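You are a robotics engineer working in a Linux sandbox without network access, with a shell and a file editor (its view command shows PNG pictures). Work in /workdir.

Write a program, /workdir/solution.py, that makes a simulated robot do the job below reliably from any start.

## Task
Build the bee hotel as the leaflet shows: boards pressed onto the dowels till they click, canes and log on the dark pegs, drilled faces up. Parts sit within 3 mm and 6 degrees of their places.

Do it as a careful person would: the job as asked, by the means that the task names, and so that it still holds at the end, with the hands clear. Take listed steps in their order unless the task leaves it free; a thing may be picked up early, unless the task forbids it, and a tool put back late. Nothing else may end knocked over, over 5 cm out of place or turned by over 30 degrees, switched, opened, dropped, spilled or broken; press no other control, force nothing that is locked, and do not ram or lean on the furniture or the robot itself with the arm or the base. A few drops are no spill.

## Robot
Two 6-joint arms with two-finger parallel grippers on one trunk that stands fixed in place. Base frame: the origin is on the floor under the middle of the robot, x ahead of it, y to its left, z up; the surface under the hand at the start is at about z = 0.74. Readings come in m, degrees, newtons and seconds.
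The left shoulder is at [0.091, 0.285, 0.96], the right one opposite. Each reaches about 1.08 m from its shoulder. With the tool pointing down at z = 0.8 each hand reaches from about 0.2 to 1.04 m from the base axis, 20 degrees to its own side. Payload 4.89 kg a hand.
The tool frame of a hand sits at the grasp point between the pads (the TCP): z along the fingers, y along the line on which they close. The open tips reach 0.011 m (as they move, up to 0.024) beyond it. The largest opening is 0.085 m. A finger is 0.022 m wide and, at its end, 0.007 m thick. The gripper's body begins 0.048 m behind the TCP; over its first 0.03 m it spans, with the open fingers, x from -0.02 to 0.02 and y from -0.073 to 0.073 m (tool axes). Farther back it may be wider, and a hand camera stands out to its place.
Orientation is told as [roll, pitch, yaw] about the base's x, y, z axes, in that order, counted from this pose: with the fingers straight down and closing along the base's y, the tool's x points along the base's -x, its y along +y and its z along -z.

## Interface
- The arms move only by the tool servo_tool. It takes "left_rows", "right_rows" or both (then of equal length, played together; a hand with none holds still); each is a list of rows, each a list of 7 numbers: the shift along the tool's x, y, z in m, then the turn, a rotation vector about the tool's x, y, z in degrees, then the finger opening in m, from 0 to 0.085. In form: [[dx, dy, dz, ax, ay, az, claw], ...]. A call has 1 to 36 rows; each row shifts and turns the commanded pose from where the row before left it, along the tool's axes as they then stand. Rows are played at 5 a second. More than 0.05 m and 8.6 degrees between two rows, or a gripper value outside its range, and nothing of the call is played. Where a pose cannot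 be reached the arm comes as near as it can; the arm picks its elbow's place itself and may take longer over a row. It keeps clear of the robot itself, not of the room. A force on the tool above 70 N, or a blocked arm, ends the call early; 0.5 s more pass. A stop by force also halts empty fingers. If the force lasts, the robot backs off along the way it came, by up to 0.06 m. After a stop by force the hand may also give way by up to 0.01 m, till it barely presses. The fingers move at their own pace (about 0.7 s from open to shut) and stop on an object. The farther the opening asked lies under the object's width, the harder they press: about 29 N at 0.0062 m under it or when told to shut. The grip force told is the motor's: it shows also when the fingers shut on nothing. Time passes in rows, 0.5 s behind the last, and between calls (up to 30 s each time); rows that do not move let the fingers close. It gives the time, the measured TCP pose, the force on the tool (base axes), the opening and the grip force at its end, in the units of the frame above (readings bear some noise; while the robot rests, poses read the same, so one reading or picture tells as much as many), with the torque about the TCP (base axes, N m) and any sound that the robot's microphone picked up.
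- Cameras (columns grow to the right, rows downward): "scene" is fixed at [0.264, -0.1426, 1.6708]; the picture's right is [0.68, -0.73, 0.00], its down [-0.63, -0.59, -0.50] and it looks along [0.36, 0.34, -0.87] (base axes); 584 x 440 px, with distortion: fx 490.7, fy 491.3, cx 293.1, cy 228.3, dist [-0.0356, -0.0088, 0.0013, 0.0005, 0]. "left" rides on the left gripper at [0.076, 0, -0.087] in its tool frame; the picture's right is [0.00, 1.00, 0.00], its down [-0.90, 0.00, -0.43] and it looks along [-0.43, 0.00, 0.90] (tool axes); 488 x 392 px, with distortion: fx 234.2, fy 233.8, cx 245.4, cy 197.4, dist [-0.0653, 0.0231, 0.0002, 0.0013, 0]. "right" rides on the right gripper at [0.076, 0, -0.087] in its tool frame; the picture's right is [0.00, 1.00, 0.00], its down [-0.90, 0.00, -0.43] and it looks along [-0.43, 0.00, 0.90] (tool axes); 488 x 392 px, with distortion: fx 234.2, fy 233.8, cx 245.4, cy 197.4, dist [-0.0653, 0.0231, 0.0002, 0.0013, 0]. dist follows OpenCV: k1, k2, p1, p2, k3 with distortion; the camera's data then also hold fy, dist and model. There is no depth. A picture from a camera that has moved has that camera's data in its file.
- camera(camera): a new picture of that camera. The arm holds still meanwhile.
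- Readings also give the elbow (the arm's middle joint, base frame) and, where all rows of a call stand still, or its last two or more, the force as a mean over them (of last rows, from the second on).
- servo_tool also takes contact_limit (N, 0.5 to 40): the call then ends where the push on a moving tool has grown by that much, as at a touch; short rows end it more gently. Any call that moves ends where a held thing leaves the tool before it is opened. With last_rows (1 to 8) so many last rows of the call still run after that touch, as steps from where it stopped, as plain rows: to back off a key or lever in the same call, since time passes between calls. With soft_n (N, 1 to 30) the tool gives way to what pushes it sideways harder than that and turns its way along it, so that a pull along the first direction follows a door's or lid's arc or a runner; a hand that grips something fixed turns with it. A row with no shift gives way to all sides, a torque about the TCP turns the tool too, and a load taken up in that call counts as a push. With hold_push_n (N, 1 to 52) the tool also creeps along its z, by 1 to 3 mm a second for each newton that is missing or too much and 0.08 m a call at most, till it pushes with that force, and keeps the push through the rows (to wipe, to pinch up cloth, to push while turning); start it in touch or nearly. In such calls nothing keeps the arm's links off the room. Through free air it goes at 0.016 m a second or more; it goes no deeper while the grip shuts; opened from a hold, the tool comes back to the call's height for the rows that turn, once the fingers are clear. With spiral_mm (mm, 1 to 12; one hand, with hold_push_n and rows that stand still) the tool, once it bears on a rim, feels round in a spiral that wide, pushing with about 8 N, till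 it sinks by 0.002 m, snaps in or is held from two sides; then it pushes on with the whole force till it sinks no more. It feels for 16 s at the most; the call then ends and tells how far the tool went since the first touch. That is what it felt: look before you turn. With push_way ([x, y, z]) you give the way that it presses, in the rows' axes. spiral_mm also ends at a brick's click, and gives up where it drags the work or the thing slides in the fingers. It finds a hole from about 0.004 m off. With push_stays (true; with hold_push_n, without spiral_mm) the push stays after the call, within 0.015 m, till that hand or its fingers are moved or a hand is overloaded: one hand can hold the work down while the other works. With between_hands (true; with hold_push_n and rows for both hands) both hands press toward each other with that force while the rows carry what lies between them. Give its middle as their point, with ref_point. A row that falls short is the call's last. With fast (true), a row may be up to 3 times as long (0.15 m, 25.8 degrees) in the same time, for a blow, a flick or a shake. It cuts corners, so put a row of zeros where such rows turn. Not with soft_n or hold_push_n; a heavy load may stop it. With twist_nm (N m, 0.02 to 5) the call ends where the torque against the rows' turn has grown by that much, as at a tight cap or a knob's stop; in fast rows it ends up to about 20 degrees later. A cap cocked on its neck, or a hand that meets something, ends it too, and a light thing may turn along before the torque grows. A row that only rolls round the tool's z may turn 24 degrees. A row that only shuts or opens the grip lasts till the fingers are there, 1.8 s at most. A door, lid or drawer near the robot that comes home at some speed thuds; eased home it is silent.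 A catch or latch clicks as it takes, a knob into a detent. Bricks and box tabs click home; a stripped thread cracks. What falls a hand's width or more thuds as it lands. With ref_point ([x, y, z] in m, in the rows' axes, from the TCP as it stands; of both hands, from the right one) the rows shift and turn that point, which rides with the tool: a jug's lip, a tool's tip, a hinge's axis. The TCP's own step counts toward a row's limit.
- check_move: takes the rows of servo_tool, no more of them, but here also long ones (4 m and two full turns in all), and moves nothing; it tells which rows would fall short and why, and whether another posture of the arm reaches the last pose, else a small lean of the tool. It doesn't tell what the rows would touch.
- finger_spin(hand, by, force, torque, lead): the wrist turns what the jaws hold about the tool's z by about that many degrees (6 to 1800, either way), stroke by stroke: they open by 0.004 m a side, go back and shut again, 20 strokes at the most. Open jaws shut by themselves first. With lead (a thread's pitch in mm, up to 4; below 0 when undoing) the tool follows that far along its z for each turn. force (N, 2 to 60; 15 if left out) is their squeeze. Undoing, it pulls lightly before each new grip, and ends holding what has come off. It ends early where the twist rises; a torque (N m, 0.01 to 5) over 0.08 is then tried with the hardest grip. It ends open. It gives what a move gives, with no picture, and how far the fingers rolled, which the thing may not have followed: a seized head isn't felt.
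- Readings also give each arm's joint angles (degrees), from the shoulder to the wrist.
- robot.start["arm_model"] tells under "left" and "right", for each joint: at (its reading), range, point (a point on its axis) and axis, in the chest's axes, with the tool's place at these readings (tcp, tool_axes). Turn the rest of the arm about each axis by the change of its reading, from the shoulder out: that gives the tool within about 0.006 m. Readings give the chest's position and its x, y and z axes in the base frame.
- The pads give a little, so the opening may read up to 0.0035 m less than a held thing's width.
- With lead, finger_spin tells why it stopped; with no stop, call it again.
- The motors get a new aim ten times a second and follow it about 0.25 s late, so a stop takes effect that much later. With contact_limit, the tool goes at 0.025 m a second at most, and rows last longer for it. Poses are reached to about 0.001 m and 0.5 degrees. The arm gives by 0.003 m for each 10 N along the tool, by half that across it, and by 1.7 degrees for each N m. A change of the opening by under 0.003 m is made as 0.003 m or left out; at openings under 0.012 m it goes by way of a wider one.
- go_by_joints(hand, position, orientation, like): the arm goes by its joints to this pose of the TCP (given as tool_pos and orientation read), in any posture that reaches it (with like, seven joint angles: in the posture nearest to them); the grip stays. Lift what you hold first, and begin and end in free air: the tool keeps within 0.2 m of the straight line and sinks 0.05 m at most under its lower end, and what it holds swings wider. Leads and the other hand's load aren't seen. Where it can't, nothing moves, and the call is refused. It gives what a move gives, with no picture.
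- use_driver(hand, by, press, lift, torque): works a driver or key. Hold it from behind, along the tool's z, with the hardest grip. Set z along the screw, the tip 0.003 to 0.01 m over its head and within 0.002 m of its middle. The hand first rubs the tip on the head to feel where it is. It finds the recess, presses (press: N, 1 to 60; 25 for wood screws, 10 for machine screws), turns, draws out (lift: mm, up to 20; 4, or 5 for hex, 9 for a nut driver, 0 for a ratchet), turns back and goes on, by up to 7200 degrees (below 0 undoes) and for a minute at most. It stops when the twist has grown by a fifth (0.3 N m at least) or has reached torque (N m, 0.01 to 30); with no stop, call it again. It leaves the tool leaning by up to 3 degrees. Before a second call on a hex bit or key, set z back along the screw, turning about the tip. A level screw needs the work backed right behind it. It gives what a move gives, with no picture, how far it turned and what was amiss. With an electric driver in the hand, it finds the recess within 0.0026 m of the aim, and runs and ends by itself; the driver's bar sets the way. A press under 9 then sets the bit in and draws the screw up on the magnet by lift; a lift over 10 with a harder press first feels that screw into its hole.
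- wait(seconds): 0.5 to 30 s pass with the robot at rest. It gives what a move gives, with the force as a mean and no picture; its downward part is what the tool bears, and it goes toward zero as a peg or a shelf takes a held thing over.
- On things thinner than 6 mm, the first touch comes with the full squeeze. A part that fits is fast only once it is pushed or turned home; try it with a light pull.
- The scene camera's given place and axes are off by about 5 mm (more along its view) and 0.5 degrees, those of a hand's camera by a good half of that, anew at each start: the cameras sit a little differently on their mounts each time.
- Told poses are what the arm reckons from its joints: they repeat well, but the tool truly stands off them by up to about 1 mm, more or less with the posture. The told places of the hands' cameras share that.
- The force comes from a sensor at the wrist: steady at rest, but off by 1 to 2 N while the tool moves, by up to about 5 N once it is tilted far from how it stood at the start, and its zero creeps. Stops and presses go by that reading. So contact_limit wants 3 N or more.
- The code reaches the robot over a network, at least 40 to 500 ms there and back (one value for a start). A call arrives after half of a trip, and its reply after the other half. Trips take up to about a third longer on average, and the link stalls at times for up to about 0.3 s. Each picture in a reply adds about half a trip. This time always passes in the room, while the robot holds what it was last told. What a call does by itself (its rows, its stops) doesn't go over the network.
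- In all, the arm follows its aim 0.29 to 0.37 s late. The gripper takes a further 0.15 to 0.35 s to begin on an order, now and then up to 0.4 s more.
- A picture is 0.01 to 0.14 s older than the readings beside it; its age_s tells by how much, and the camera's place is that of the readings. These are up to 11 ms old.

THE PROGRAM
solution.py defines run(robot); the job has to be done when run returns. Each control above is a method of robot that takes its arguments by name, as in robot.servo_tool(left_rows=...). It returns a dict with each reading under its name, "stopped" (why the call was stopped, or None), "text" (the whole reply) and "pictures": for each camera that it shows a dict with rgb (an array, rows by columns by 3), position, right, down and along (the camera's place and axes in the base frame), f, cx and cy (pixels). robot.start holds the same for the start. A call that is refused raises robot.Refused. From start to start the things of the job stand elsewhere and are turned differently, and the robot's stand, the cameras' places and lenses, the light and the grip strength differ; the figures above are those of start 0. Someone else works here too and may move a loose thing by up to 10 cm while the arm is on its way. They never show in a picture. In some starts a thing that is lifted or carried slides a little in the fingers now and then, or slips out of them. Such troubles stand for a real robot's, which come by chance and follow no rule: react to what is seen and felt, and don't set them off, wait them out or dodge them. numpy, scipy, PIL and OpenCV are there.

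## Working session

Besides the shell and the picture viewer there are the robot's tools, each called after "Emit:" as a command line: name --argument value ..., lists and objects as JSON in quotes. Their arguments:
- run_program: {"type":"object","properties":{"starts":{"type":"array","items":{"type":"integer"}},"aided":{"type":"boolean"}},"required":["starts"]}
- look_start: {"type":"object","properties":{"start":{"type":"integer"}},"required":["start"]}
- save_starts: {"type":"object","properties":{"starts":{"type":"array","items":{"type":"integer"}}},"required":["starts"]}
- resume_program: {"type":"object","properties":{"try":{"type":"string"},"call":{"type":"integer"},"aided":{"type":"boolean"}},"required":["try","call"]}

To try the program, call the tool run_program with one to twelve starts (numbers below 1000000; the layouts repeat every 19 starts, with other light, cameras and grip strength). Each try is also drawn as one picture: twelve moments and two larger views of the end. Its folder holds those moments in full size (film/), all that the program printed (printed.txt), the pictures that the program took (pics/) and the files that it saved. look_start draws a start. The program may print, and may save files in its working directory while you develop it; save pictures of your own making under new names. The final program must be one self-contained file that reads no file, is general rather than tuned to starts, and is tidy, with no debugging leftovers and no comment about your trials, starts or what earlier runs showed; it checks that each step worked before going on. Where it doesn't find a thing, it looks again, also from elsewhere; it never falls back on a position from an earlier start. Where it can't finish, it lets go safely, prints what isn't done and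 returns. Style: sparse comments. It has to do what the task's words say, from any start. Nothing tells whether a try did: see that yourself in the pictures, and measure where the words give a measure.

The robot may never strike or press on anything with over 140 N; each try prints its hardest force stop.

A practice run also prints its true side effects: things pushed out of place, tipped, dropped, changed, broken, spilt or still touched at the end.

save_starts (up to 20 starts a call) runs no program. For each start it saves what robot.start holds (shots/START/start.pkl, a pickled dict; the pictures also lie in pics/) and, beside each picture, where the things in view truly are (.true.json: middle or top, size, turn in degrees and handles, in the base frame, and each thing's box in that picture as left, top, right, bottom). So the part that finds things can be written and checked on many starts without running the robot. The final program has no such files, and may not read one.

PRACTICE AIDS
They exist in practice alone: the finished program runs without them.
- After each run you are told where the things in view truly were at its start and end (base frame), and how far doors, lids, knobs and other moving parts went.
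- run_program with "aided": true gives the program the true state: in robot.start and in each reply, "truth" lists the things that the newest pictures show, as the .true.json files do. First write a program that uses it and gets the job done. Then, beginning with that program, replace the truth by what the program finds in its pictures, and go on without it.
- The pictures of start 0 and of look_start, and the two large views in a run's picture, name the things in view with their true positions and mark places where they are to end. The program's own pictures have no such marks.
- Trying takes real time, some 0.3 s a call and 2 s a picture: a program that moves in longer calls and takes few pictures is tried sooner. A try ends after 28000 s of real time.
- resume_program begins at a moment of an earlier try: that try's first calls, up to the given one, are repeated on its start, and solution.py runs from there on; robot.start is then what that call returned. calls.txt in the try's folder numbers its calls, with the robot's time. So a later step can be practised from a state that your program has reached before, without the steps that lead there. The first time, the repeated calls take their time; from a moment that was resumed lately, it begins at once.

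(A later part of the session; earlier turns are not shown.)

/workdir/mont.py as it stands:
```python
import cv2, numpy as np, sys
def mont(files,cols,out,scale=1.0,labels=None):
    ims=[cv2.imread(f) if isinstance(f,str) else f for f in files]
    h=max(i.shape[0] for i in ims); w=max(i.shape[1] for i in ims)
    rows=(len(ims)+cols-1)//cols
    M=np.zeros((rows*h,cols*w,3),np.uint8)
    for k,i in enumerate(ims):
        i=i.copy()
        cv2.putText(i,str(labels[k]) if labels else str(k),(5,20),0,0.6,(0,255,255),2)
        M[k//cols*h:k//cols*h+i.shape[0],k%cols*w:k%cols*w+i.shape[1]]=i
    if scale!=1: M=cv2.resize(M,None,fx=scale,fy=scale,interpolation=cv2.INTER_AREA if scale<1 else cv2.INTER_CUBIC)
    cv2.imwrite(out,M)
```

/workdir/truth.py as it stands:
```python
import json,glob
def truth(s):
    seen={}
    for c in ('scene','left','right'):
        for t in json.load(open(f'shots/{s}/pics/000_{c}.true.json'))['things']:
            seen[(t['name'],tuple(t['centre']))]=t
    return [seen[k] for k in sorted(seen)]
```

```bash
cd /workdir && sed -n 1420,1720p solution.py
```

```text
            if y not in found and roomy and bent and arm.can(arm.above(before), before, T, arm.above(T), arm.rest):
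                found[y] = arm, before, T
        return found

    def way_out(self, thing):
        """Spots along which a part gets clear of the others and comes to jut out at one of the ledges."""
        front, size = self.bench.front, thing.shape.radius
        cells = grid(np.array([[front + 0.018, BENCH[0, 1]], BENCH[1]]), TABLE + 5 * MM, 0.012)
        P = cells.reshape(-1, 3)
        strange = np.min([t.distances(P) for t in self.things + self.racks], 0) > 0.04
        room = np.minimum(self.bench.end - 0.08 - P[:, 1], np.where(strange & (P[:, 0] > front + size), self.bench.room(P), size))
        room = np.min([room] + [t.distances(P) for t in self.things + self.racks if t is not thing], 0)
        toll = 1 + ((size - room).clip(0) / 0.006) ** 2 + 3 * (P[:, 0] < front + size)
        toll = (toll + 200 * (self.bench.at(self.bench.heights, P + (size, 0, 0)) > 0)).reshape(cells.shape[:2])
        total = np.full(np.add(toll.shape, 2), np.inf)
        total[1, 1:-1] = [t if any(abs(y - ledge) < 6 * MM for ledge in self.ledges) else 1e4 for y, t in zip(cells[0, :, 1], toll[0])]
        moves = list(itertools.product((-1, 0, 1), repeat=2))
        for _, move in itertools.product(range(150), moves):
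            total[1:-1, 1:-1] = np.minimum(total[1:-1, 1:-1], np.roll(total, move, (0, 1))[1:-1, 1:-1] + toll * np.hypot(*move))
        at = np.add(np.unravel_index(np.argmin(np.linalg.norm(P - thing.middle, axis=1)), toll.shape), 1)
        way = [thing.middle[:2]]
        while len(way) < 2 or not np.array_equal(at, last):
            last, at = at, min((at + move for move in moves), key=lambda c: total[tuple(c)] + 0.9 * np.hypot(*c - at) * toll[tuple(at - 1)])
            way.append(cells[tuple(at - 1)][:2])
        return way

    def draw_out(self, thing):
        """Draws a part that gives no hold a stretch toward the table's edge; there a flat board is taken by its faces."""
        way = self.way_out(thing)
        lying = thing.kind in DOWEL_SPAN and apply(thing.T, thing.shape.corners)[:, 2].max() < TABLE + 0.014
        self.loose.remove(thing)
        self.slide(thing, way if lying and len(way) < 11 else way[: np.clip(len(way) - 7, 3, 25 if lying and thing.kind == "roof" else 9)])
        for y in self.ledges:
            if lying and np.linalg.norm(thing.middle[:2] - (self.bench.front + 0.018, y)) < 5 * MM:
                arm, before, T = self.ledges.pop(y)
                arm.claw, self.unsure = 0.04, True
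                self.travel(arm, before)
                arm.lower(T)
                arm.seize(thing.kind, inv(thing.T) @ T, T)
                return self.set_down(arm)
        if not self.examine(thing):
            raise Trouble(f"the {thing.kind} has not followed the fingers")

    def draw_near(self):
        """Draws the hotel toward the left arm by what that lacks to reach over all its places."""
        arm = self.left
        lack = 0.02 - min(arm.posture(flat(*(self.hotel.T @ s.place)[:2, 3], CLEAR) @ hold(s.kind, s.depth)).spare for s in STEPS[len(self.built):])
        if lack > 0.012:
            P = apply(self.hotel.T, (0.01, -0.05, 0))
            ways = [turn("z", a) @ unit((arm.base - P) * [1, 1, 0]) * 1.2 * lack / np.cos(np.radians(a)) for a in (0, 20, -20, 40, -40)]
            way = max(ways, key=lambda v: min(gap(self.hotel.shape, shifted(self.hotel.T, v), t.shape, t.T, 0.01) for t in self.loose + self.racks))
            self.slide(self.hotel, [P[:2], (P + way)[:2]])
            self.sight_hotel(*self.around(self.hotel.T[:3, 3], 0.25, ((0, 0),), arm))

    def plans(self, step, things):
        """Lists of grasps by preference: to build with, to bring a part near, or to stand it up."""
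        kind, standing = step.kind, [t for t in things if t.upright]
        flip = min((0, 180), key=lambda a: abs(self.left.posture(self.hotel.T @ step.place @ flat(0, 0, 0, a) @ hold(kind, 20)).roll))
        yield True, self.grasps(standing, [self.left], [(hold(kind, step.depth, -step.along if flip else step.along), 0)])
        for leans in ((0,), (-15, 15), (-30, 30), (-45, 45)):
            yield False, self.grasps(standing, [self.left, self.right], [(hold(kind, 28, 0, lean), 0) for lean in leans])
        if things:
            yield False, self.grasps(things, [self.left, self.right], all_grips(kind))

    def fetch(self, step):
        """Gets a part for the step into the left hand, a fallen one first, by way of the table where that is needed."""
        for _ in range(2 * TRIES):
            things = [t for t in self.loose if t.kind == step.kind]
            if not things:
                raise Trouble(f"no {step.kind} is to be seen")
            fallen = [t for t in things if t in self.fallen]
            groups = [fallen] if any(t.gap(self.hotel) < 0.01 for t in fallen) else [fallen, things]
            direct, grasps = next((plan for group in groups for plan in self.plans(step, group) if plan[1]), (False, None))
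            if not grasps:
                self.draw_out((fallen + things)[0])
                continue
            self.unsure = not grasps[0].thing.upright
            self.pick(grasps[0])
            if direct:
                return self.gauge_load(step)
            self.set_down(grasps[0].arm)
        raise Trouble(f"the {step.kind} could not be brought near")

    # ------------------------------------------------------------ building

    def goal(self, step, height=0.0, aside=0.0, change=np.eye(4)):
        """The left tool's pose with its load that high over its place."""
        H = self.left.load.H
        poses = [self.hotel.T @ pose(aside * step.aside + height * UP) @ change @ step.place @ flat(0, 0, 0, a) @ inv(H) for a in (0, 180)]
        if step.along:
            return min(poses, key=lambda T: (T[:3, 3] @ self.hotel.T[:3, 1]))
        return min(poses, key=lambda T: abs(self.left.posture(T).roll))

    def height(self):
        """How high the left hand's load is over the back board."""
        return (self.left.T @ self.left.load.H)[2, 3] - self.hotel.T[2, 3]

    def approach(self, step, height):
        """Brings the load down to that height beside its place, looking at it and at the hotel on the way."""
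        arm, gauged = self.left, 0
        for _ in range(TRIES):
            self.travel(arm, arm.above(self.goal(step, 0, 1)))
            for low in (False, True):
                if low:
                    arm.go(arm.above(self.goal(step, 0, 1)))
                    arm.lower(self.goal(step, height, 1))
                view = arm.look()
                if gauged < 2 and arm.gauge(view, anew=False):
                    self.gauge_load(step)
                    gauged += 1
                    break
                if not self.sight_hotel(view):
                    break
            else:
                return
        raise Trouble("the hotel does not stand still")

    def tip_in(self, step):
        """Dips one lower edge of a block into the frame, sets it against the floor board and rights the block."""
        arm, first = self.left, step.place[0, 3] < 0

        def tipped(x, y, z, degrees):
            edge = pose(np.array([x, FLOOR_FACE + y, z]) * MM, turn("x", degrees))
            return self.goal(step, change=edge @ pose((0, 0.0235 - step.place[1, 3], 0)))

        x = 3 if first else -1.5
        arm.go(tipped(3, 3, 75, 7), pace=0.008)
        arm.align(tipped(x, 3, 73, 7), arm.load.H[:3, 3])
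        arm.go(tipped(x, 3, 66, 7), pace=0.004, contact_limit=6)
        arm.go(*[tipped(x, -0.5 - k / 2, 66, 7 - 1.75 * k) for k in range(5)], pace=0.004)
        arm.go(tipped(x, -2.5, 50, 0), pace=0.004, contact_limit=8)
        arm.go(tipped(-1.5 if first else -1, -2, 30, 0), pace=0.004, contact_limit=8)

    def insert(self, step):
        """Sets the load in its place, or lets it sink there from where the fingers run out of room.

        Returns whether it was felt to reach the back board.
        """
        arm = self.left
        slant = step.place @ pose(R=turn("x", step.slant)) @ inv(step.place)
        hand = gripper(arm.load.width + 5, True)
        free = next(z for z in np.arange(0, 0.06, MM) if gap(hand, self.goal(step, z), self.hotel.shape, self.hotel.T) > 0.9 * MM)
        entry = 0.076 if step.kind == "block" else max(free, PIN + 0.005)
        self.approach(step, entry + 0.002)
        end, enough = free or -0.004, max(free + 0.003, 0.008)
        if step.kind == "block":
            self.tip_in(step)
        else:
            if step.slant:
                arm.go(self.goal(step, entry, change=slant), pace=0.01)
                entry, end, enough = PIN + 0.004, 0.004, 0.012
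            arm.align(self.goal(step, entry, change=slant), arm.load.H[:3, 3])
        arm.feel(self.height() - end, 4 if step.slant else 6)
        if self.height() > enough:
            arm.push(10, spiral_mm=3, push_way=(-arm.T[2, :3]).tolist())
        if self.height() > enough:
            arm.feel(self.height() - end, 8)
        if self.height() > enough:
            raise Trouble(f"the {step.kind} does not go in")
        arm.release(0.003 if step.slant else 0.005)
        arm.move(arm.T @ pose((0, 0, -(step.depth + 5) * MM)), pace=0.008)
        if step.slant:
            self.square_up(step)
        return free < 2 * MM

    def fingers_at(self, place, x, y, z, opening=0, degrees=0):
        """The left tool's pose with the finger tips at that point (mm) of a place's frame."""
        T = self.hotel.T @ place @ pose(np.array([x, y, z]) * MM + tip(opening * MM) * UP)
        return min((T @ flat(0, 0, 0, degrees + a) @ pose(R=DOWN) for a in (0, 180)), key=lambda T: abs(self.left.posture(T).roll))

    def square_up(self, step):
        """Rights a board that leans on its dowels by clamping it against the row of canes."""
        arm, side = self.left, np.sign(step.aside[1])
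        width = 43 if side > 0 else 30
        arm.move(raised(arm.T, 0.02), pace=0.01)
        arm.claw = OPEN
        arm.go(self.fingers_at(step.place, 0, (5 - width / 2) * side, 112, 85))
        arm.lower(self.fingers_at(step.place, 0, (5 - width / 2) * side, 58, 85))
        arm.grip((width - 2) * MM)
        arm.grip((width + 14) * MM)
        arm.go(raised(arm.T, 0.06), pace=0.02)
        self.sight_hotel(arm.look(), step)

    def touch(self, step):
        """Sets the shut fingers on the part's top. Returns the tool's pose for a part that is home."""
        arm = self.left
        options = [self.fingers_at(step.place, 0, y, SIZE[step.kind][2], 0, a) for y in (0, -6, 6) for a in (0, 90)]
        T = next((T for T in options if gap(gripper(0, True), T, self.hotel.shape, self.hotel.T) > 1.5 * MM), options[0])
        arm.grip(0)
        arm.go(raised(T, max(arm.T[2, 3] - T[2, 3], 0.022)))
        if not arm.feel(arm.T[2, 3] - T[2, 3] + 0.005):
            raise Trouble(f"the {step.kind} is not felt in its place")
        return T

    def press(self, step):
        """Presses a board till it clicks, any other part lightly, and feels whether it is home."""
        arm = self.left
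        T = self.touch(step)
        if step.slant and arm.T[2, 3] - T[2, 3] > 0.005:
            self.square_up(step)
            T = self.touch(step)
        if arm.T[2, 3] - T[2, 3] > 0.009:
            raise Trouble(f"the {step.kind} stands too high")
        for force in (28, 40) if step.kind in DOWEL_SPAN else (10,) if arm.T[2, 3] - T[2, 3] > MM else ():
            arm.push(force)
            if arm.snaps:
                break
        proud = arm.T[2, 3] - T[2, 3]
        arm.move(raised(arm.T, 0.03), pace=0.01)
        if proud > 2 * MM or step.kind in DOWEL_SPAN and not arm.snaps and proud > 0.5 * MM:
            raise Trouble(f"the {step.kind} is not home")

    def seated(self, step):
        """Looks whether the step's part stands in its place."""
        arm = self.left
        for yaw in (None, -30, 30):
            T = arm.above(arm.T) if yaw is None else arm.viewpoint(self.hotel.T[:3, 3] + 0.07 * UP, yaw, 0.17)
            if T is None:
                continue
            views = self.views(arm, [T])
            if not self.sight_hotel(views[0], step):
                continue
            thing = Thing(step.kind, self.hotel.T @ step.place, TABLE + PLATE)
            T, share = fit(thing, views, [self.hotel], SEATED, thing.T)
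            if share > 0.62 and apart(thing.shape, thing.T, T) < 4 * MM:
                return True
        return False

    def recover(self, step, trouble):
        """Gets the hand clear and empty and finds what is missing. Returns whether the step's part is in its place."""
        arm = self.busy
        near = arm.T[:3, 3]
        if not arm.load and arm.opening < 0.08:
            arm.grip(max(arm.opening + 0.004, 0.016))
        if arm.load:
            arm.move(raised(arm.T, 0.03), pace=0.008)
        arm.withdraw(0 if arm.load else 0.05)
        if arm.load:
            if not self.inserting and not isinstance(trouble, Slid):
                self.survey()
            self.inserting, self.unsure = False, True
            self.unload(arm)
            return False
        if self.inserting and self.seated(step):
            return True
        place = Thing(step.kind, self.hotel.T @ step.place)
        if not (self.inserting and self.examine(place)):
            self.search(near)
        for thing in self.loose:
            if self.inserting and thing.kind == step.kind and thing.T[2, 2] > 0.998 and np.linalg.norm(thing.middle - place.middle) < 4 * MM:
                self.loose.remove(thing)
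                return True
        self.inserting = False
        return False

    def carry_out(self, step):
        trouble, self.inserting = None, False
        for _ in range(TRIES):
            try:
                if trouble and self.recover(step, trouble):
                    self.press(step)
                else:
                    self.draw_near()
                    self.fetch(step)
                    self.inserting, self.left.snaps = True, 0
                    if not self.insert(step) or step.kind in DOWEL_SPAN:
                        self.press(step)
                    if not self.seated(step):
                        raise Trouble(f"the {step.kind} is not seen in its place")
                self.hotel.shape = self.hotel.shape.joined(SHAPES[step.kind], step.place)
                self.built.append(step)
                return
            except Exception as error:
                trouble = error
                print(f"part {len(self.built) + 1}: {trouble}")
        raise trouble

    def build(self):
        self.first_survey()
        for step in STEPS[len(self.built):]:
            self.carry_out(step)

    def finish(self):
        """Puts down what is still held and takes the hands away."""
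        for arm in (self.left, self.right):
                if arm.load:
                    self.unload(arm)
            with contextlib.suppress(Trouble, arm.robot.Refused):
                arm.fly(arm.rest)


def run(robot):
    job = Job(robot)
    try:
        job.build()
    except Exception as error:
        print(f"Stopped: {error}. Not built in:", ", ".join(step.kind for step in STEPS[len(job.built):]))
    else:
        print("The bee hotel is built.")
    job.finish()
```

```bash
cd /workdir && rm -rf src_v6 && cp -r src src_v6 && cp solution.py tmp/clean_042.py
```

```text
(no output)
```

Emit:
run_program --starts '[1012,1013,1014,1015,1016,1017,1018,1019,1020,1021,1022,1023]' --aided false

```text
start 1012: the program ran to its end; ended at 1266 s after 700 calls; force stops 0; side effects: none; picture: runs/042_start1012/film.png
truly, at the start (base frame, m): back board middle [0.766, 0.28, 0.796], turned -88.0 degrees; cross board middle [0.679, 0.437, 0.783], turned -69.0 degrees; cross board middle [0.735, 0.458, 0.783], turned -69.0 degrees; cross board middle [0.791, 0.479, 0.783], turned -69.0 degrees; side board middle [0.703, 0.124, 0.783], turned -78.0 degrees; roof board middle [0.646, 0.661, 0.798], turned -92.0 degrees; side board middle [0.715, 0.065, 0.783], turned -78.0 degrees; roof board middle [0.712, 0.658, 0.798], turned -92.0 degrees; drilled block middle [0.629, 0.243, 0.782], turned 86.0 degrees; drilled block middle [0.612, -0.024, 0.782], turned 6.0 degrees; drilled log middle [0.778, -0.222, 0.782], turned 80.0 degrees; bamboo cane middle [0.737, -0.014, 0.794], turned -105.0 degrees; bamboo cane middle [0.724, -0.06, 0.794], turned -105.0 degrees; bamboo cane middle [0.712, -0.106, 0.794], turned -105.0 degrees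; bamboo cane middle [0.783, -0.026, 0.794], turned -105.0 degrees; bamboo cane middle [0.771, -0.073, 0.794], turned -105.0 degrees
truly, at the end (base frame, m): back board middle [0.759, 0.281, 0.796], turned -89.0 degrees; cross board middle [0.735, 0.28, 0.787], turned -89.0 degrees; cross board middle [0.766, 0.281, 0.787], turned -89.0 degrees; cross board middle [0.675, 0.279, 0.787], turned -89.0 degrees; side board middle [0.719, 0.334, 0.787], turned -89.0 degrees; roof board middle [0.801, 0.322, 0.802], turned 136.0 degrees; side board middle [0.722, 0.226, 0.787], turned -89.0 degrees; roof board middle [0.802, 0.242, 0.802], turned -134.0 degrees; drilled block middle [0.704, 0.304, 0.794], turned 91.0 degrees; drilled block middle [0.705, 0.257, 0.794], turned 1.0 degrees; drilled log middle [0.798, 0.282, 0.795], turned 114.0 degrees; bamboo cane middle [0.75, 0.3, 0.795], turned -142.0 degrees; bamboo cane middle [0.75, 0.281, 0.795], turned -167.0 degrees; bamboo cane middle [0.749, 0.319, 0.795], turned 37.0 degrees; bamboo cane middle [0.751, 0.262, 0.795], turned -138.0 degrees; bamboo cane middle [0.752, 0.242, 0.795], turned 166.0 degrees
part 12: the block left the left hand
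The bee hotel is built.

start 1013: the program ran to its end; ended at 1096 s after 688 calls; force stops 0; side effects: none; picture: runs/042_start1013/film.png
truly, at the start (base frame, m): back board middle [0.614, 0.197, 0.796], turned -96.0 degrees; cross board middle [0.653, 0.421, 0.783], turned -82.0 degrees; cross board middle [0.712, 0.429, 0.783], turned -82.0 degrees; cross board middle [0.772, 0.438, 0.783], turned -82.0 degrees; side board middle [0.734, 0.061, 0.783], turned -91.0 degrees; roof board middle [0.648, 0.569, 0.798], turned -92.0 degrees; side board middle [0.734, 0.001, 0.783], turned -91.0 degrees; roof board middle [0.714, 0.567, 0.798], turned -92.0 degrees; drilled block middle [0.567, 0.025, 0.782], turned 93.0 degrees; drilled block middle [0.574, -0.172, 0.782], turned -105.0 degrees; drilled log middle [0.52, -0.095, 0.782], turned 55.0 degrees; bamboo cane middle [0.68, -0.094, 0.794], turned -109.0 degrees; bamboo cane middle [0.664, -0.139, 0.794], turned -109.0 degrees; bamboo cane middle [0.649, -0.185, 0.794], turned -109.0 degrees; bamboo cane middle [0.725, -0.109, 0.794], turned -109.0 degrees; bamboo cane middle [0.71, -0.155, 0.794], turned -109.0 degrees
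truly, at the end (base frame, m): back board middle [0.609, 0.198, 0.796], turned -97.0 degrees; cross board middle [0.585, 0.201, 0.787], turned 83.0 degrees; cross board middle [0.616, 0.197, 0.787], turned 83.0 degrees; cross board middle [0.525, 0.208, 0.787], turned 83.0 degrees; side board middle [0.577, 0.256, 0.787], turned -97.0 degrees; roof board middle [0.656, 0.232, 0.802], turned 128.0 degrees; side board middle [0.564, 0.149, 0.787], turned -97.0 degrees; roof board middle [0.646, 0.153, 0.802], turned -142.0 degrees; drilled block middle [0.552, 0.182, 0.794], turned -6.0 degrees; drilled block middle [0.558, 0.229, 0.794], turned -97.0 degrees; drilled log middle [0.647, 0.193, 0.795], turned 85.0 degrees; bamboo cane middle [0.605, 0.236, 0.795], turned 14.0 degrees; bamboo cane middle [0.6, 0.199, 0.795], turned -174.0 degrees; bamboo cane middle [0.603, 0.218, 0.795], turned -146.0 degrees; bamboo cane middle [0.598, 0.18, 0.795], turned -150.0 degrees; bamboo cane middle [0.596, 0.162, 0.795], turned -146.0 degrees
part 15: the cane left the left hand
The bee hotel is built.

start 1014: the program ran to its end; ended at 1530 s after 872 calls; force stops 0; side effects: none; picture: runs/042_start1014/film.png
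truly, at the start (base frame, m): back board middle [0.626, 0.206, 0.796], turned 0.0 degrees; cross board middle [0.673, 0.429, 0.783], turned -98.0 degrees; cross board middle [0.732, 0.42, 0.783], turned -98.0 degrees; cross board middle [0.791, 0.412, 0.783], turned -98.0 degrees; side board middle [0.829, 0.173, 0.783], turned -66.0 degrees; roof board middle [0.622, 0.575, 0.798], turned -63.0 degrees; side board middle [0.854, 0.118, 0.783], turned -66.0 degrees; roof board middle [0.68, 0.606, 0.798], turned -63.0 degrees; drilled block middle [0.583, -0.06, 0.782], turned -82.0 degrees; drilled block middle [0.556, 0.052, 0.782], turned -160.0 degrees; drilled log middle [0.715, -0.181, 0.782], turned 104.0 degrees; bamboo cane middle [0.718, -0.018, 0.794], turned -72.0 degrees; bamboo cane middle [0.733, -0.064, 0.794], turned -72.0 degrees; bamboo cane middle [0.747, -0.11, 0.794], turned -72.0 degrees; bamboo cane middle [0.764, -0.004, 0.794], turned -72.0 degrees; bamboo cane middle [0.778, -0.049, 0.794], turned -72.0 degrees
truly, at the end (base frame, m): back board middle [0.523, 0.181, 0.796], turned 168.0 degrees; cross board middle [0.528, 0.205, 0.787], turned -12.0 degrees; cross board middle [0.521, 0.175, 0.787], turned -12.0 degrees; cross board middle [0.541, 0.264, 0.787], turned -12.0 degrees; side board middle [0.478, 0.231, 0.787], turned 168.0 degrees; roof board middle [0.622, 0.575, 0.798], turned -63.0 degrees; side board middle [0.584, 0.208, 0.787], turned 168.0 degrees; roof board middle [0.68, 0.606, 0.798], turned -63.0 degrees; drilled block middle [0.704, 0.329, 0.782], turned 20.0 degrees; drilled block middle [0.556, 0.052, 0.782], turned -160.0 degrees; drilled log middle [0.715, -0.181, 0.782], turned 104.0 degrees; bamboo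 cane middle [0.562, 0.182, 0.795], turned 121.0 degrees; bamboo cane middle [0.543, 0.186, 0.795], turned 126.0 degrees; bamboo cane middle [0.747, -0.11, 0.794], turned -72.0 degrees; bamboo cane middle [0.525, 0.19, 0.795], turned 115.0 degrees; bamboo cane middle [0.488, 0.198, 0.795], turned 117.0 degrees
part 11: the left hand did not get where it should: stopped in row 3 (left hand): the force on the tool changed by as much as was asked; the commanded pose now lies on the row's line, as far along as the tool got
part 11: the hotel is not where it was
part 11: the hotel is not where it was
part 11: the hotel is not where it was
part 11: the hotel is not where it was
part 11: the hotel is not where it was
part 11: the hotel is not where it was
part 11: the hotel is not where it was
part 11: the hotel is not where it was
part 11: the hotel is not where it was
Stopped: the hotel is not where it was. Not built in: block, block, log, cane, cane, roof, roof

start 1015: the program ran to its end; ended at 1147 s after 666 calls; force stops 0; side effects: none; picture: runs/042_start1015/film.png
truly, at the start (base frame, m): back board middle [0.768, 0.287, 0.796], turned -99.0 degrees; cross board middle [0.689, 0.452, 0.783], turned -77.0 degrees; cross board middle [0.748, 0.465, 0.783], turned -77.0 degrees; cross board middle [0.806, 0.478, 0.783], turned -77.0 degrees; side board middle [0.817, 0.121, 0.783], turned -93.0 degrees; roof board middle [0.671, 0.645, 0.798], turned -57.0 degrees; side board middle [0.814, 0.061, 0.783], turned -93.0 degrees; roof board middle [0.727, 0.681, 0.798], turned -57.0 degrees; drilled block middle [0.611, 0.219, 0.782], turned 44.0 degrees; drilled block middle [0.626, -0.048, 0.782], turned 104.0 degrees; drilled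 log middle [0.669, 0.128, 0.782], turned 170.0 degrees; bamboo cane middle [0.745, -0.032, 0.794], turned -99.0 degrees; bamboo cane middle [0.737, -0.079, 0.794], turned -99.0 degrees; bamboo cane middle [0.73, -0.127, 0.794], turned -99.0 degrees; bamboo cane middle [0.792, -0.039, 0.794], turned -99.0 degrees; bamboo cane middle [0.785, -0.087, 0.794], turned -99.0 degrees
truly, at the end (base frame, m): back board middle [0.765, 0.286, 0.796], turned -100.0 degrees; cross board middle [0.682, 0.301, 0.787], turned -100.0 degrees; cross board middle [0.772, 0.285, 0.787], turned -100.0 degrees; cross board middle [0.741, 0.291, 0.787], turned -100.0 degrees; side board middle [0.718, 0.24, 0.787], turned -101.0 degrees; roof board middle [0.814, 0.318, 0.802], turned -55.0 degrees; side board middle [0.737, 0.346, 0.787], turned -100.0 degrees; roof board middle [0.8, 0.24, 0.802], turned 35.0 degrees; drilled block middle [0.716, 0.32, 0.794], turned 80.0 degrees; drilled block middle [0.707, 0.273, 0.794], turned 171.0 degrees; drilled log middle [0.803, 0.279, 0.795], turned 175.0 degrees; bamboo cane middle [0.763, 0.325, 0.795], turned 25.0 degrees; bamboo cane middle [0.76, 0.306, 0.795], turned 32.0 degrees; bamboo cane middle [0.756, 0.288, 0.795], turned 12.0 degrees; bamboo cane middle [0.753, 0.269, 0.795], turned 9.0 degrees; bamboo cane middle [0.75, 0.251, 0.795], turned -3.0 degrees
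The bee hotel is built.

start 1016: the program ran to its end; ended at 1186 s after 733 calls; force stops 0; side effects: none; picture: runs/042_start1016/film.png
truly, at the start (base frame, m): back board middle [0.812, 0.305, 0.796], turned 112.0 degrees; cross board middle [0.637, 0.474, 0.783], turned -88.0 degrees; cross board middle [0.697, 0.476, 0.783], turned -88.0 degrees; cross board middle [0.757, 0.479, 0.783], turned -88.0 degrees; side board middle [0.784, 0.13, 0.783], turned -97.0 degrees; roof board middle [0.689, 0.629, 0.798], turned -64.0 degrees; side board middle [0.776, 0.07, 0.783], turned -97.0 degrees; roof board middle [0.749, 0.658, 0.798], turned -64.0 degrees; drilled block middle [0.598, 0.302, 0.782], turned -54.0 degrees; drilled block middle [0.916, -0.172, 0.782], turned -171.0 degrees; drilled log middle [0.593, -0.028, 0.782], turned -111.0 degrees; bamboo cane middle [0.78, 0.008, 0.794], turned -91.0 degrees; bamboo cane middle [0.78, -0.04, 0.794], turned -91.0 degrees; bamboo cane middle [0.779, -0.088, 0.794], turned -91.0 degrees; bamboo cane middle [0.828, 0.008, 0.794], turned -91.0 degrees; bamboo cane middle [0.828, -0.04, 0.794], turned -91.0 degrees
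truly, at the end (base frame, m): back board middle [0.818, 0.305, 0.796], turned 112.0 degrees; cross board middle [0.841, 0.314, 0.787], turned 112.0 degrees; cross board middle [0.812, 0.302, 0.787], turned 112.0 degrees; cross board middle [0.897, 0.336, 0.787], turned 112.0 degrees; side board middle [0.874, 0.269, 0.787], turned -68.0 degrees; roof board middle [0.794, 0.252, 0.802], turned 157.0 degrees; side board middle [0.834, 0.369, 0.787], turned -68.0 degrees; roof board middle [0.764, 0.326, 0.802], turned -113.0 degrees; drilled block middle [0.878, 0.303, 0.794], turned -68.0 degrees; drilled block middle [0.86, 0.346, 0.794], turned 112.0 degrees; drilled log middle [0.783, 0.29, 0.795], turned -56.0 degrees; bamboo cane middle [0.841, 0.273, 0.795], turned -118.0 degrees; bamboo cane middle [0.834, 0.291, 0.795], turned -118.0 degrees; bamboo cane middle [0.82, 0.325, 0.795], turned -134.0 degrees; bamboo cane middle [0.827, 0.308, 0.795], turned -135.0 degrees; bamboo cane middle [0.809, 0.265, 0.795], turned -107.0 degrees
The bee hotel is built.

start 1017: the program ran to its end; ended at 1307 s after 659 calls; force stops 0; side effects: none; picture: runs/042_start1017/film.png
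truly, at the start (base frame, m): back board middle [0.677, 0.209, 0.796], turned 106.0 degrees; cross board middle [0.673, 0.414, 0.783], turned -97.0 degrees; cross board middle [0.733, 0.406, 0.783], turned -97.0 degrees; cross board middle [0.792, 0.399, 0.783], turned -97.0 degrees; side board middle [0.75, 0.061, 0.783], turned -87.0 degrees; roof board middle [0.683, 0.587, 0.798], turned -125.0 degrees; side board middle [0.753, 0.001, 0.783], turned -87.0 degrees; roof board middle [0.737, 0.549, 0.798], turned -125.0 degrees; drilled block middle [0.537, 0.027, 0.782], turned 155.0 degrees; drilled block middle [0.802, -0.218, 0.782], turned 73.0 degrees; drilled log middle [0.612, -0.07, 0.782], turned -96.0 degrees; bamboo cane middle [0.704, -0.057, 0.794], turned -90.0 degrees; bamboo cane middle [0.704, -0.105, 0.794], turned -90.0 degrees; bamboo cane middle [0.704, -0.153, 0.794], turned -90.0 degrees; bamboo cane middle [0.752, -0.057, 0.794], turned -90.0 degrees; bamboo cane middle [0.752, -0.105, 0.794], turned -90.0 degrees
truly, at the end (base frame, m): back board middle [0.682, 0.21, 0.796], turned 105.0 degrees; cross board middle [0.705, 0.217, 0.787], turned 105.0 degrees; cross board middle [0.675, 0.208, 0.787], turned 105.0 degrees; cross board middle [0.763, 0.233, 0.787], turned 105.0 degrees; side board middle [0.733, 0.168, 0.787], turned -75.0 degrees; roof board middle [0.651, 0.161, 0.802], turned 150.0 degrees; side board middle [0.705, 0.273, 0.787], turned -74.0 degrees; roof board middle [0.63, 0.238, 0.802], turned -120.0 degrees; drilled block middle [0.741, 0.201, 0.794], turned -165.0 degrees; drilled block middle [0.728, 0.247, 0.794], turned 16.0 degrees; drilled log middle [0.645, 0.2, 0.795], turned -50.0 degrees; bamboo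 cane middle [0.7, 0.176, 0.795], turned -141.0 degrees; bamboo cane middle [0.69, 0.212, 0.795], turned -141.0 degrees; bamboo cane middle [0.685, 0.231, 0.795], turned -142.0 degrees; bamboo cane middle [0.695, 0.194, 0.795], turned -143.0 degrees; bamboo cane middle [0.68, 0.249, 0.795], turned -142.0 degrees
The bee hotel is built.

start 1018: the program ran to its end; ended at 1687 s after 888 calls; force stops 0; side effects: bh rack a tipped; picture: runs/042_start1018/film.png
truly, at the start (base frame, m): back board middle [0.813, 0.237, 0.796], turned 82.0 degrees; cross board middle [0.66, 0.438, 0.783], turned -89.0 degrees; cross board middle [0.72, 0.439, 0.783], turned -89.0 degrees; cross board middle [0.78, 0.439, 0.783], turned -89.0 degrees; side board middle [0.964, 0.091, 0.783], turned -104.0 degrees; roof board middle [0.755, 0.574, 0.798], turned -93.0 degrees; side board middle [0.95, 0.033, 0.783], turned -104.0 degrees; roof board middle [0.821, 0.571, 0.798], turned -93.0 degrees; drilled block middle [0.66, 0.197, 0.782], turned -73.0 degrees; drilled block middle [0.747, 0.07, 0.782], turned -147.0 degrees; drilled log middle [0.661, -0.057, 0.782], turned 125.0 degrees; bamboo cane middle [0.779, -0.131, 0.794], turned -67.0 degrees; bamboo cane middle [0.798, -0.175, 0.794], turned -67.0 degrees; bamboo cane middle [0.817, -0.219, 0.794], turned -67.0 degrees; bamboo cane middle [0.823, -0.112, 0.794], turned -67.0 degrees; bamboo cane middle [0.843, -0.156, 0.794], turned -67.0 degrees
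truly, at the end (base frame, m): back board middle [0.814, 0.23, 0.796], turned 78.0 degrees; cross board middle [0.838, 0.225, 0.787], turned -102.0 degrees; cross board middle [0.871, 0.376, 0.775], turned -20.0 degrees; cross board middle [0.734, 0.37, 0.746], turned -152.0 degrees; side board middle [0.964, 0.091, 0.783], turned -104.0 degrees; roof board middle [0.755, 0.574, 0.798], turned -93.0 degrees; side board middle [0.95, 0.033, 0.783], turned -104.0 degrees; roof board middle [0.821, 0.571, 0.798], turned -93.0 degrees; drilled block middle [0.66, 0.197, 0.782], turned -74.0 degrees; drilled block middle [0.747, 0.07, 0.782], turned -147.0 degrees; drilled log middle [0.661, -0.057, 0.782], turned 125.0 degrees; bamboo cane middle [0.826, 0.245, 0.795], turned 50.0 degrees; bamboo cane middle [0.822, 0.228, 0.795], turned 56.0 degrees; bamboo cane middle [0.815, 0.191, 0.795], turned 56.0 degrees; bamboo cane middle [0.823, -0.112, 0.794], turned -67.0 degrees; bamboo cane middle [0.831, 0.262, 0.795], turned 55.0 degrees
part 7: the cross left the left hand
part 7: the left hand did not get hold of the cross
part 7: the left hand met something on its way down
part 7: the left hand met something on its way down
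part 7: the left hand met something on its way down
part 7: the left hand did not get hold of the cross
part 7: the left hand met something on its way down
part 7: the left hand met something on its way down
part 7: the left hand met something on its way down
part 7: the left hand met something on its way down
Stopped: the left hand met something on its way down. Not built in: cross, cross, side, side, block, block, log, cane, cane, roof, roof

start 1019: the program ran to its end; ended at 1822 s after 939 calls; force stops 0; side effects: none; picture: runs/042_start1019/film.png
truly, at the start (base frame, m): back board middle [0.761, 0.197, 0.796], turned -117.0 degrees; cross board middle [0.824, 0.39, 0.783], turned -97.0 degrees; cross board middle [0.883, 0.383, 0.783], turned -97.0 degrees; cross board middle [0.943, 0.376, 0.783], turned -97.0 degrees; side board middle [0.905, 0.04, 0.783], turned -81.0 degrees; roof board middle [0.664, 0.438, 0.798], turned -119.0 degrees; side board middle [0.914, -0.019, 0.783], turned -81.0 degrees; roof board middle [0.722, 0.406, 0.798], turned -119.0 degrees; drilled block middle [0.682, -0.014, 0.782], turned 114.0 degrees; drilled block middle [0.805, 0.015, 0.782], turned -108.0 degrees; drilled log middle [0.672, -0.173, 0.782], turned -119.0 degrees; bamboo cane middle [0.796, -0.102, 0.794], turned -102.0 degrees; bamboo cane middle [0.786, -0.149, 0.794], turned -102.0 degrees; bamboo cane middle [0.777, -0.196, 0.794], turned -102.0 degrees; bamboo cane middle [0.843, -0.112, 0.794], turned -102.0 degrees; bamboo cane middle [0.833, -0.159, 0.794], turned -102.0 degrees
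truly, at the end (base frame, m): back board middle [0.757, 0.198, 0.796], turned -117.0 degrees; cross board middle [0.735, 0.209, 0.787], turned -117.0 degrees; cross board middle [0.763, 0.195, 0.787], turned -117.0 degrees; cross board middle [0.681, 0.236, 0.787], turned -117.0 degrees; side board middle [0.698, 0.167, 0.787], turned -117.0 degrees; roof board middle [0.812, 0.215, 0.802], turned 108.0 degrees; side board middle [0.746, 0.264, 0.787], turned -117.0 degrees; roof board middle [0.776, 0.143, 0.802], turned -162.0 degrees; drilled block middle [0.698, 0.202, 0.794], turned -118.0 degrees; drilled block middle [0.719, 0.244, 0.794], turned -117.0 degrees; drilled log middle [0.79, 0.18, 0.795], turned -114.0 degrees; bamboo cane middle [0.766, 0.236, 0.795], turned -30.0 degrees; bamboo cane middle [0.794, 0.217, 0.795], turned -154.0 degrees; bamboo cane middle [0.732, 0.168, 0.795], turned -15.0 degrees; bamboo cane middle [0.757, 0.219, 0.795], turned -64.0 degrees; bamboo cane middle [0.749, 0.202, 0.795], turned -4.0 degrees
part 11: the block left the left hand
part 11: the block left the left hand
The bee hotel is built.

start 1020: the program ran to its end; ended at 1235 s after 761 calls; force stops 0; side effects: none; picture: runs/042_start1020/film.png
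truly, at the start (base frame, m): back board middle [0.667, 0.104, 0.796], turned -92.0 degrees; cross board middle [0.591, 0.255, 0.783], turned -88.0 degrees; cross board middle [0.651, 0.257, 0.783], turned -88.0 degrees; cross board middle [0.711, 0.259, 0.783], turned -88.0 degrees; side board middle [0.668, -0.075, 0.783], turned -109.0 degrees; roof board middle [0.755, 0.437, 0.798], turned -117.0 degrees; side board middle [0.649, -0.132, 0.783], turned -109.0 degrees; roof board middle [0.813, 0.407, 0.798], turned -117.0 degrees; drilled block middle [0.525, 0.145, 0.782], turned 77.0 degrees; drilled block middle [0.537, -0.226, 0.782], turned 72.0 degrees; drilled log middle [0.846, -0.203, 0.782], turned 148.0 degrees; bamboo cane middle [0.652, -0.207, 0.794], turned -88.0 degrees; bamboo cane middle [0.654, -0.255, 0.794], turned -88.0 degrees; bamboo cane middle [0.655, -0.303, 0.794], turned -88.0 degrees; bamboo cane middle [0.7, -0.206, 0.794], turned -88.0 degrees; bamboo cane middle [0.702, -0.254, 0.794], turned -88.0 degrees
truly, at the end (base frame, m): back board middle [0.662, 0.105, 0.796], turned -93.0 degrees; cross board middle [0.638, 0.106, 0.787], turned -93.0 degrees; cross board middle [0.669, 0.104, 0.787], turned -93.0 degrees; cross board middle [0.578, 0.109, 0.787], turned -93.0 degrees; side board middle [0.626, 0.16, 0.787], turned -93.0 degrees; roof board middle [0.706, 0.142, 0.802], turned 132.0 degrees; side board middle [0.621, 0.053, 0.787], turned -93.0 degrees; roof board middle [0.702, 0.063, 0.802], turned -138.0 degrees; drilled block middle [0.609, 0.132, 0.794], turned 87.0 degrees; drilled block middle [0.606, 0.084, 0.794], turned -3.0 degrees; drilled log middle [0.7, 0.102, 0.795], turned -170.0 degrees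; bamboo cane middle [0.655, 0.143, 0.795], turned -144.0 degrees; bamboo cane middle [0.651, 0.067, 0.795], turned -145.0 degrees; bamboo cane middle [0.652, 0.086, 0.795], turned -140.0 degrees; bamboo cane middle [0.687, 0.137, 0.795], turned -137.0 degrees; bamboo cane middle [0.684, 0.07, 0.795], turned 2.0 degrees
part 3: the cane left the right hand
The bee hotel is built.

start 1021: the program ran to its end; ended at 1209 s after 743 calls; force stops 0; side effects: none; picture: runs/042_start1021/film.png
truly, at the start (base frame, m): back board middle [0.802, 0.191, 0.796], turned -101.0 degrees; cross board middle [0.601, 0.382, 0.783], turned -98.0 degrees; cross board middle [0.66, 0.373, 0.783], turned -98.0 degrees; cross board middle [0.719, 0.364, 0.783], turned -98.0 degrees; side board middle [0.798, 0.054, 0.783], turned -90.0 degrees; roof board middle [0.803, 0.566, 0.798], turned -118.0 degrees; side board middle [0.798, -0.006, 0.783], turned -90.0 degrees; roof board middle [0.861, 0.535, 0.798], turned -118.0 degrees; drilled block middle [0.628, 0.116, 0.782], turned -29.0 degrees; drilled block middle [0.637, 0.216, 0.782], turned 85.0 degrees; drilled log middle [0.592, -0.099, 0.782], turned 99.0 degrees; bamboo cane middle [0.744, -0.13, 0.794], turned -72.0 degrees; bamboo cane middle [0.759, -0.175, 0.794], turned -72.0 degrees; bamboo cane middle [0.774, -0.221, 0.794], turned -72.0 degrees; bamboo cane middle [0.79, -0.115, 0.794], turned -72.0 degrees; bamboo cane middle [0.805, -0.16, 0.794], turned -72.0 degrees
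truly, at the end (base frame, m): back board middle [0.797, 0.191, 0.796], turned -101.0 degrees; cross board middle [0.773, 0.196, 0.787], turned -101.0 degrees; cross board middle [0.804, 0.19, 0.787], turned -101.0 degrees; cross board middle [0.714, 0.208, 0.787], turned -101.0 degrees; side board middle [0.748, 0.146, 0.787], turned -101.0 degrees; roof board middle [0.846, 0.222, 0.802], turned 124.0 degrees; side board middle [0.769, 0.252, 0.787], turned -101.0 degrees; roof board middle [0.83, 0.144, 0.802], turned -146.0 degrees; drilled block middle [0.739, 0.179, 0.794], turned 79.0 degrees; drilled block middle [0.748, 0.226, 0.794], turned 79.0 degrees; drilled log middle [0.834, 0.184, 0.795], turned 124.0 degrees; bamboo cane middle [0.827, 0.22, 0.795], turned -120.0 degrees; bamboo cane middle [0.813, 0.154, 0.795], turned 29.0 degrees; bamboo cane middle [0.78, 0.155, 0.795], turned 46.0 degrees; bamboo cane middle [0.788, 0.193, 0.795], turned 33.0 degrees; bamboo cane middle [0.784, 0.175, 0.795], turned 58.0 degrees
The bee hotel is built.

start 1022: the program ran to its end; ended at 2760 s after 1137 calls; force stops 0; side effects: bh shelf0 on the floor; picture: runs/042_start1022/film.png
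truly, at the start (base frame, m): back board middle [0.825, 0.219, 0.796], turned -172.0 degrees; cross board middle [0.626, 0.409, 0.783], turned -96.0 degrees; cross board middle [0.686, 0.403, 0.783], turned -96.0 degrees; cross board middle [0.745, 0.397, 0.783], turned -96.0 degrees; side board middle [0.877, 0.073, 0.783], turned -82.0 degrees; roof board middle [0.823, 0.57, 0.798], turned -125.0 degrees; side board middle [0.886, 0.013, 0.783], turned -82.0 degrees; roof board middle [0.877, 0.532, 0.798], turned -125.0 degrees; drilled block middle [0.653, 0.08, 0.782], turned -95.0 degrees; drilled block middle [0.653, 0.255, 0.782], turned -176.0 degrees; drilled log middle [0.642, -0.146, 0.782], turned 102.0 degrees; bamboo cane middle [0.758, -0.099, 0.794], turned -99.0 degrees; bamboo cane middle [0.751, -0.146, 0.794], turned -99.0 degrees; bamboo cane middle [0.743, -0.193, 0.794], turned -99.0 degrees; bamboo cane middle [0.806, -0.106, 0.794], turned -99.0 degrees; bamboo cane middle [0.798, -0.154, 0.794], turned -99.0 degrees
truly, at the end (base frame, m): back board middle [0.826, 0.217, 0.796], turned -172.0 degrees; cross board middle [0.438, 0.413, 0.006], turned -156.0 degrees; cross board middle [0.822, 0.241, 0.787], turned -172.0 degrees; cross board middle [0.827, 0.21, 0.787], turned -172.0 degrees; side board middle [0.877, 0.073, 0.783], turned -82.0 degrees; roof board middle [0.823, 0.57, 0.798], turned -125.0 degrees; side board middle [0.886, 0.013, 0.783], turned -82.0 degrees; roof board middle [0.877, 0.532, 0.798], turned -125.0 degrees; drilled block middle [0.653, 0.08, 0.782], turned -95.0 degrees; drilled block middle [0.653, 0.255, 0.782], turned -176.0 degrees; drilled log middle [0.642, -0.146, 0.782], turned 102.0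 degrees; bamboo cane middle [0.862, 0.231, 0.795], turned -58.0 degrees; bamboo cane middle [0.824, 0.226, 0.795], turned -105.0 degrees; bamboo cane middle [0.806, 0.223, 0.795], turned -74.0 degrees; bamboo cane middle [0.805, -0.106, 0.794], turned -99.0 degrees; bamboo cane middle [0.787, 0.22, 0.795], turned -93.0 degrees
part 3: the cane left the left hand
part 6: the cross left the left hand
part 8: no cross is to be seen
part 8: no cross is to be seen
part 8: no cross is to be seen
part 8: no cross is to be seen
part 8: no cross is to be seen
part 8: no cross is to be seen
part 8: no cross is to be seen
part 8: no cross is to be seen
part 8: no cross is to be seen
part 8: no cross is to be seen
Stopped: no cross is to be seen. Not built in: cross, side, side, block, block, log, cane, cane, roof, roof

start 1023: the program ran to its end; ended at 1320 s after 789 calls; force stops 0; side effects: none; picture: runs/042_start1023/film.png
truly, at the start (base frame, m): back board middle [0.816, 0.233, 0.796], turned 84.0 degrees; cross board middle [0.714, 0.421, 0.783], turned -89.0 degrees; cross board middle [0.774, 0.422, 0.783], turned -89.0 degrees; cross board middle [0.834, 0.422, 0.783], turned -89.0 degrees; side board middle [0.855, 0.074, 0.783], turned -87.0 degrees; roof board middle [0.739, 0.571, 0.798], turned -109.0 degrees; side board middle [0.858, 0.014, 0.783], turned -87.0 degrees; roof board middle [0.802, 0.55, 0.798], turned -109.0 degrees; drilled block middle [0.641, 0.208, 0.782], turned 82.0 degrees; drilled block middle [0.64, -0.037, 0.782], turned -111.0 degrees; drilled log middle [0.68, 0.067, 0.782], turned 54.0 degrees; bamboo cane middle [0.769, -0.077, 0.794], turned -116.0 degrees; bamboo cane middle [0.747, -0.12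, 0.794], turned -116.0 degrees; bamboo cane middle [0.726, -0.163, 0.794], turned -116.0 degrees; bamboo cane middle [0.812, -0.099, 0.794], turned -116.0 degrees; bamboo cane middle [0.79, -0.142, 0.794], turned -116.0 degrees
truly, at the end (base frame, m): back board middle [0.818, 0.23, 0.796], turned 84.0 degrees; cross board middle [0.843, 0.227, 0.787], turned -96.0 degrees; cross board middle [0.811, 0.231, 0.787], turned -96.0 degrees; cross board middle [0.902, 0.22, 0.787], turned -96.0 degrees; side board middle [0.851, 0.172, 0.787], turned -96.0 degrees; roof board middle [0.772, 0.195, 0.802], turned 129.0 degrees; side board middle [0.863, 0.279, 0.787], turned 84.0 degrees; roof board middle [0.781, 0.274, 0.802], turned -142.0 degrees; drilled block middle [0.87, 0.199, 0.794], turned 84.0 degrees; drilled block middle [0.875, 0.246, 0.794], turned -6.0 degrees; drilled log middle [0.78, 0.233, 0.795], turned 66.0 degrees; bamboo cane middle [0.823, 0.191, 0.795], turned 177.0 degrees; bamboo cane middle [0.825, 0.21, 0.795], turned -7.0 degrees; bamboo cane middle [0.791, 0.199, 0.795], turned -133.0 degrees; bamboo cane middle [0.831, 0.266, 0.795], turned -10.0 degrees; bamboo cane middle [0.827, 0.229, 0.795], turned 6.0 degrees
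part 6: the cross has slid too far in the fingers
The bee hotel is built.
```

View /workdir/runs/042_start1014/film.png

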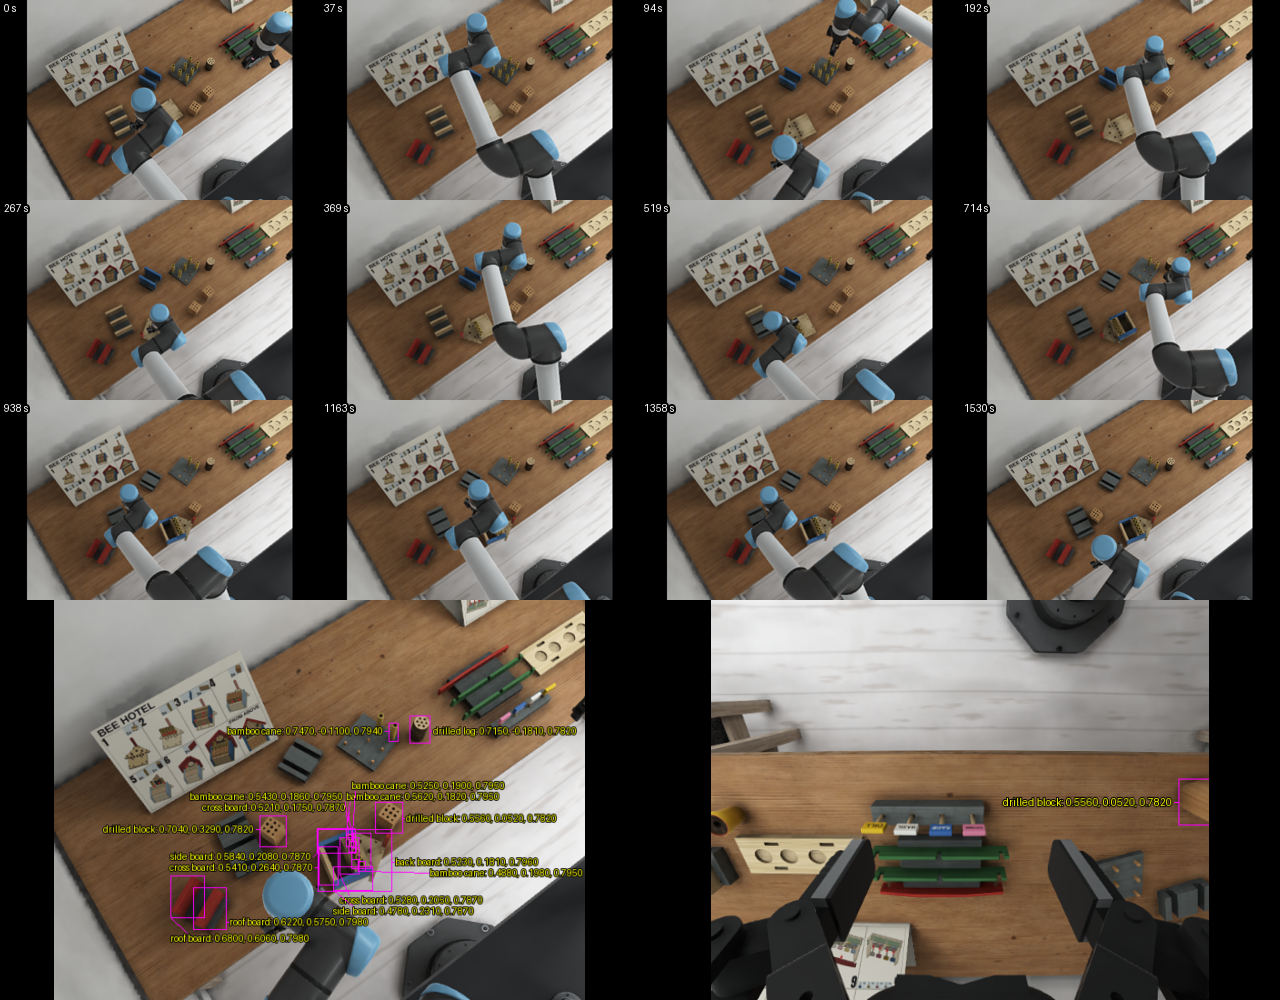

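```bash
cd /workdir && ls runs/042_start1014 && head -5 runs/042_start1014/calls.txt | cut -c1-250 && grep -n "contact\|stopped" runs/042_start1014/calls.txt | tail -5 | cut -c1-200; cat seq.py; cat lib.py
```

```text
calls.txt
film
film.png
pics
printed.txt
solution.py
1 1.9 s servo_tool
2 4.3 s servo_tool
3 5.6 s wait
4 5.7 s camera
5 8.1 s servo_tool
import sys,glob,json,cv2,numpy as np
from mont import mont
d=sys.argv[1]; a,b=int(sys.argv[2]),int(sys.argv[3]); cols=int(sys.argv[4]) if len(sys.argv)>4 else 5; step=int(sys.argv[5]) if len(sys.argv)>5 else 1
fs=sorted(glob.glob(f'runs/{d}/pics/*.png'),key=lambda f:int(f.split('/')[-1].split('_')[0]))
calls=[l.split() for l in open(f'runs/{d}/calls.txt')]; cams=[c for c in calls if c[3]=='camera']
fs=[f for f in fs if not f.split('/')[-1].startswith('000')]
assert len(fs)==len(cams),(len(fs),len(cams))
sel=[(f,c) for f,c in zip(fs,cams) if a<=int(c[0])<=b][::step]
for f,c in sel: print(c[0],c[1],f.split('/')[-1],np.round(json.load(open(f[:-3]+'json'))['position'],3))
mont([f for f,c in sel],cols,'tmp/m.png',1500/cols/488 if cols>3 else 1,[c[0]+' '+c[1] for f,c in sel])
import glob as _g
for _f in sorted(_g.glob('/workdir/src/*.py'))+['/workdir/dev.py']: exec(compile(open(_f).read(),_f,'exec'))
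from mont import mont
from truth import truth
import glob,time,pickle
np.set_printoptions(suppress=True,precision=4,linewidth=160)
```

```bash
cd /workdir && export OMP_NUM_THREADS=1 OPENBLAS_NUM_THREADS=1 && awk '$2>700 && $2<940' runs/042_start1014/calls.txt | grep -n camera | head -60; awk '$2>714' runs/042_start1014/calls.txt | head -1
```

```text
3:414 701.4 s camera
6:417 706.1 s camera
14:425 720.5 s camera
17:428 724.8 s camera
21:432 730.6 s camera
40:451 762.1 s camera
49:460 784.2 s camera
52:463 789.1 s camera
55:466 793.8 s camera
58:469 798.7 s camera
61:472 804.5 s camera
69:480 819.6 s camera
72:483 824.3 s camera
75:486 832.5 s camera
78:489 836.4 s camera
81:492 840.4 s camera
86:497 848.2 s camera
95:506 868.9 s camera
98:509 873.8 s camera
101:512 878.5 s camera
104:515 883.5 s camera
107:518 889.0 s camera
115:526 903.3 s camera
118:529 907.6 s camera
121:532 915.1 s camera
124:535 919.1 s camera
127:538 923.0 s camera
132:543 930.7 s camera
421 714.3 s servo_tool
```

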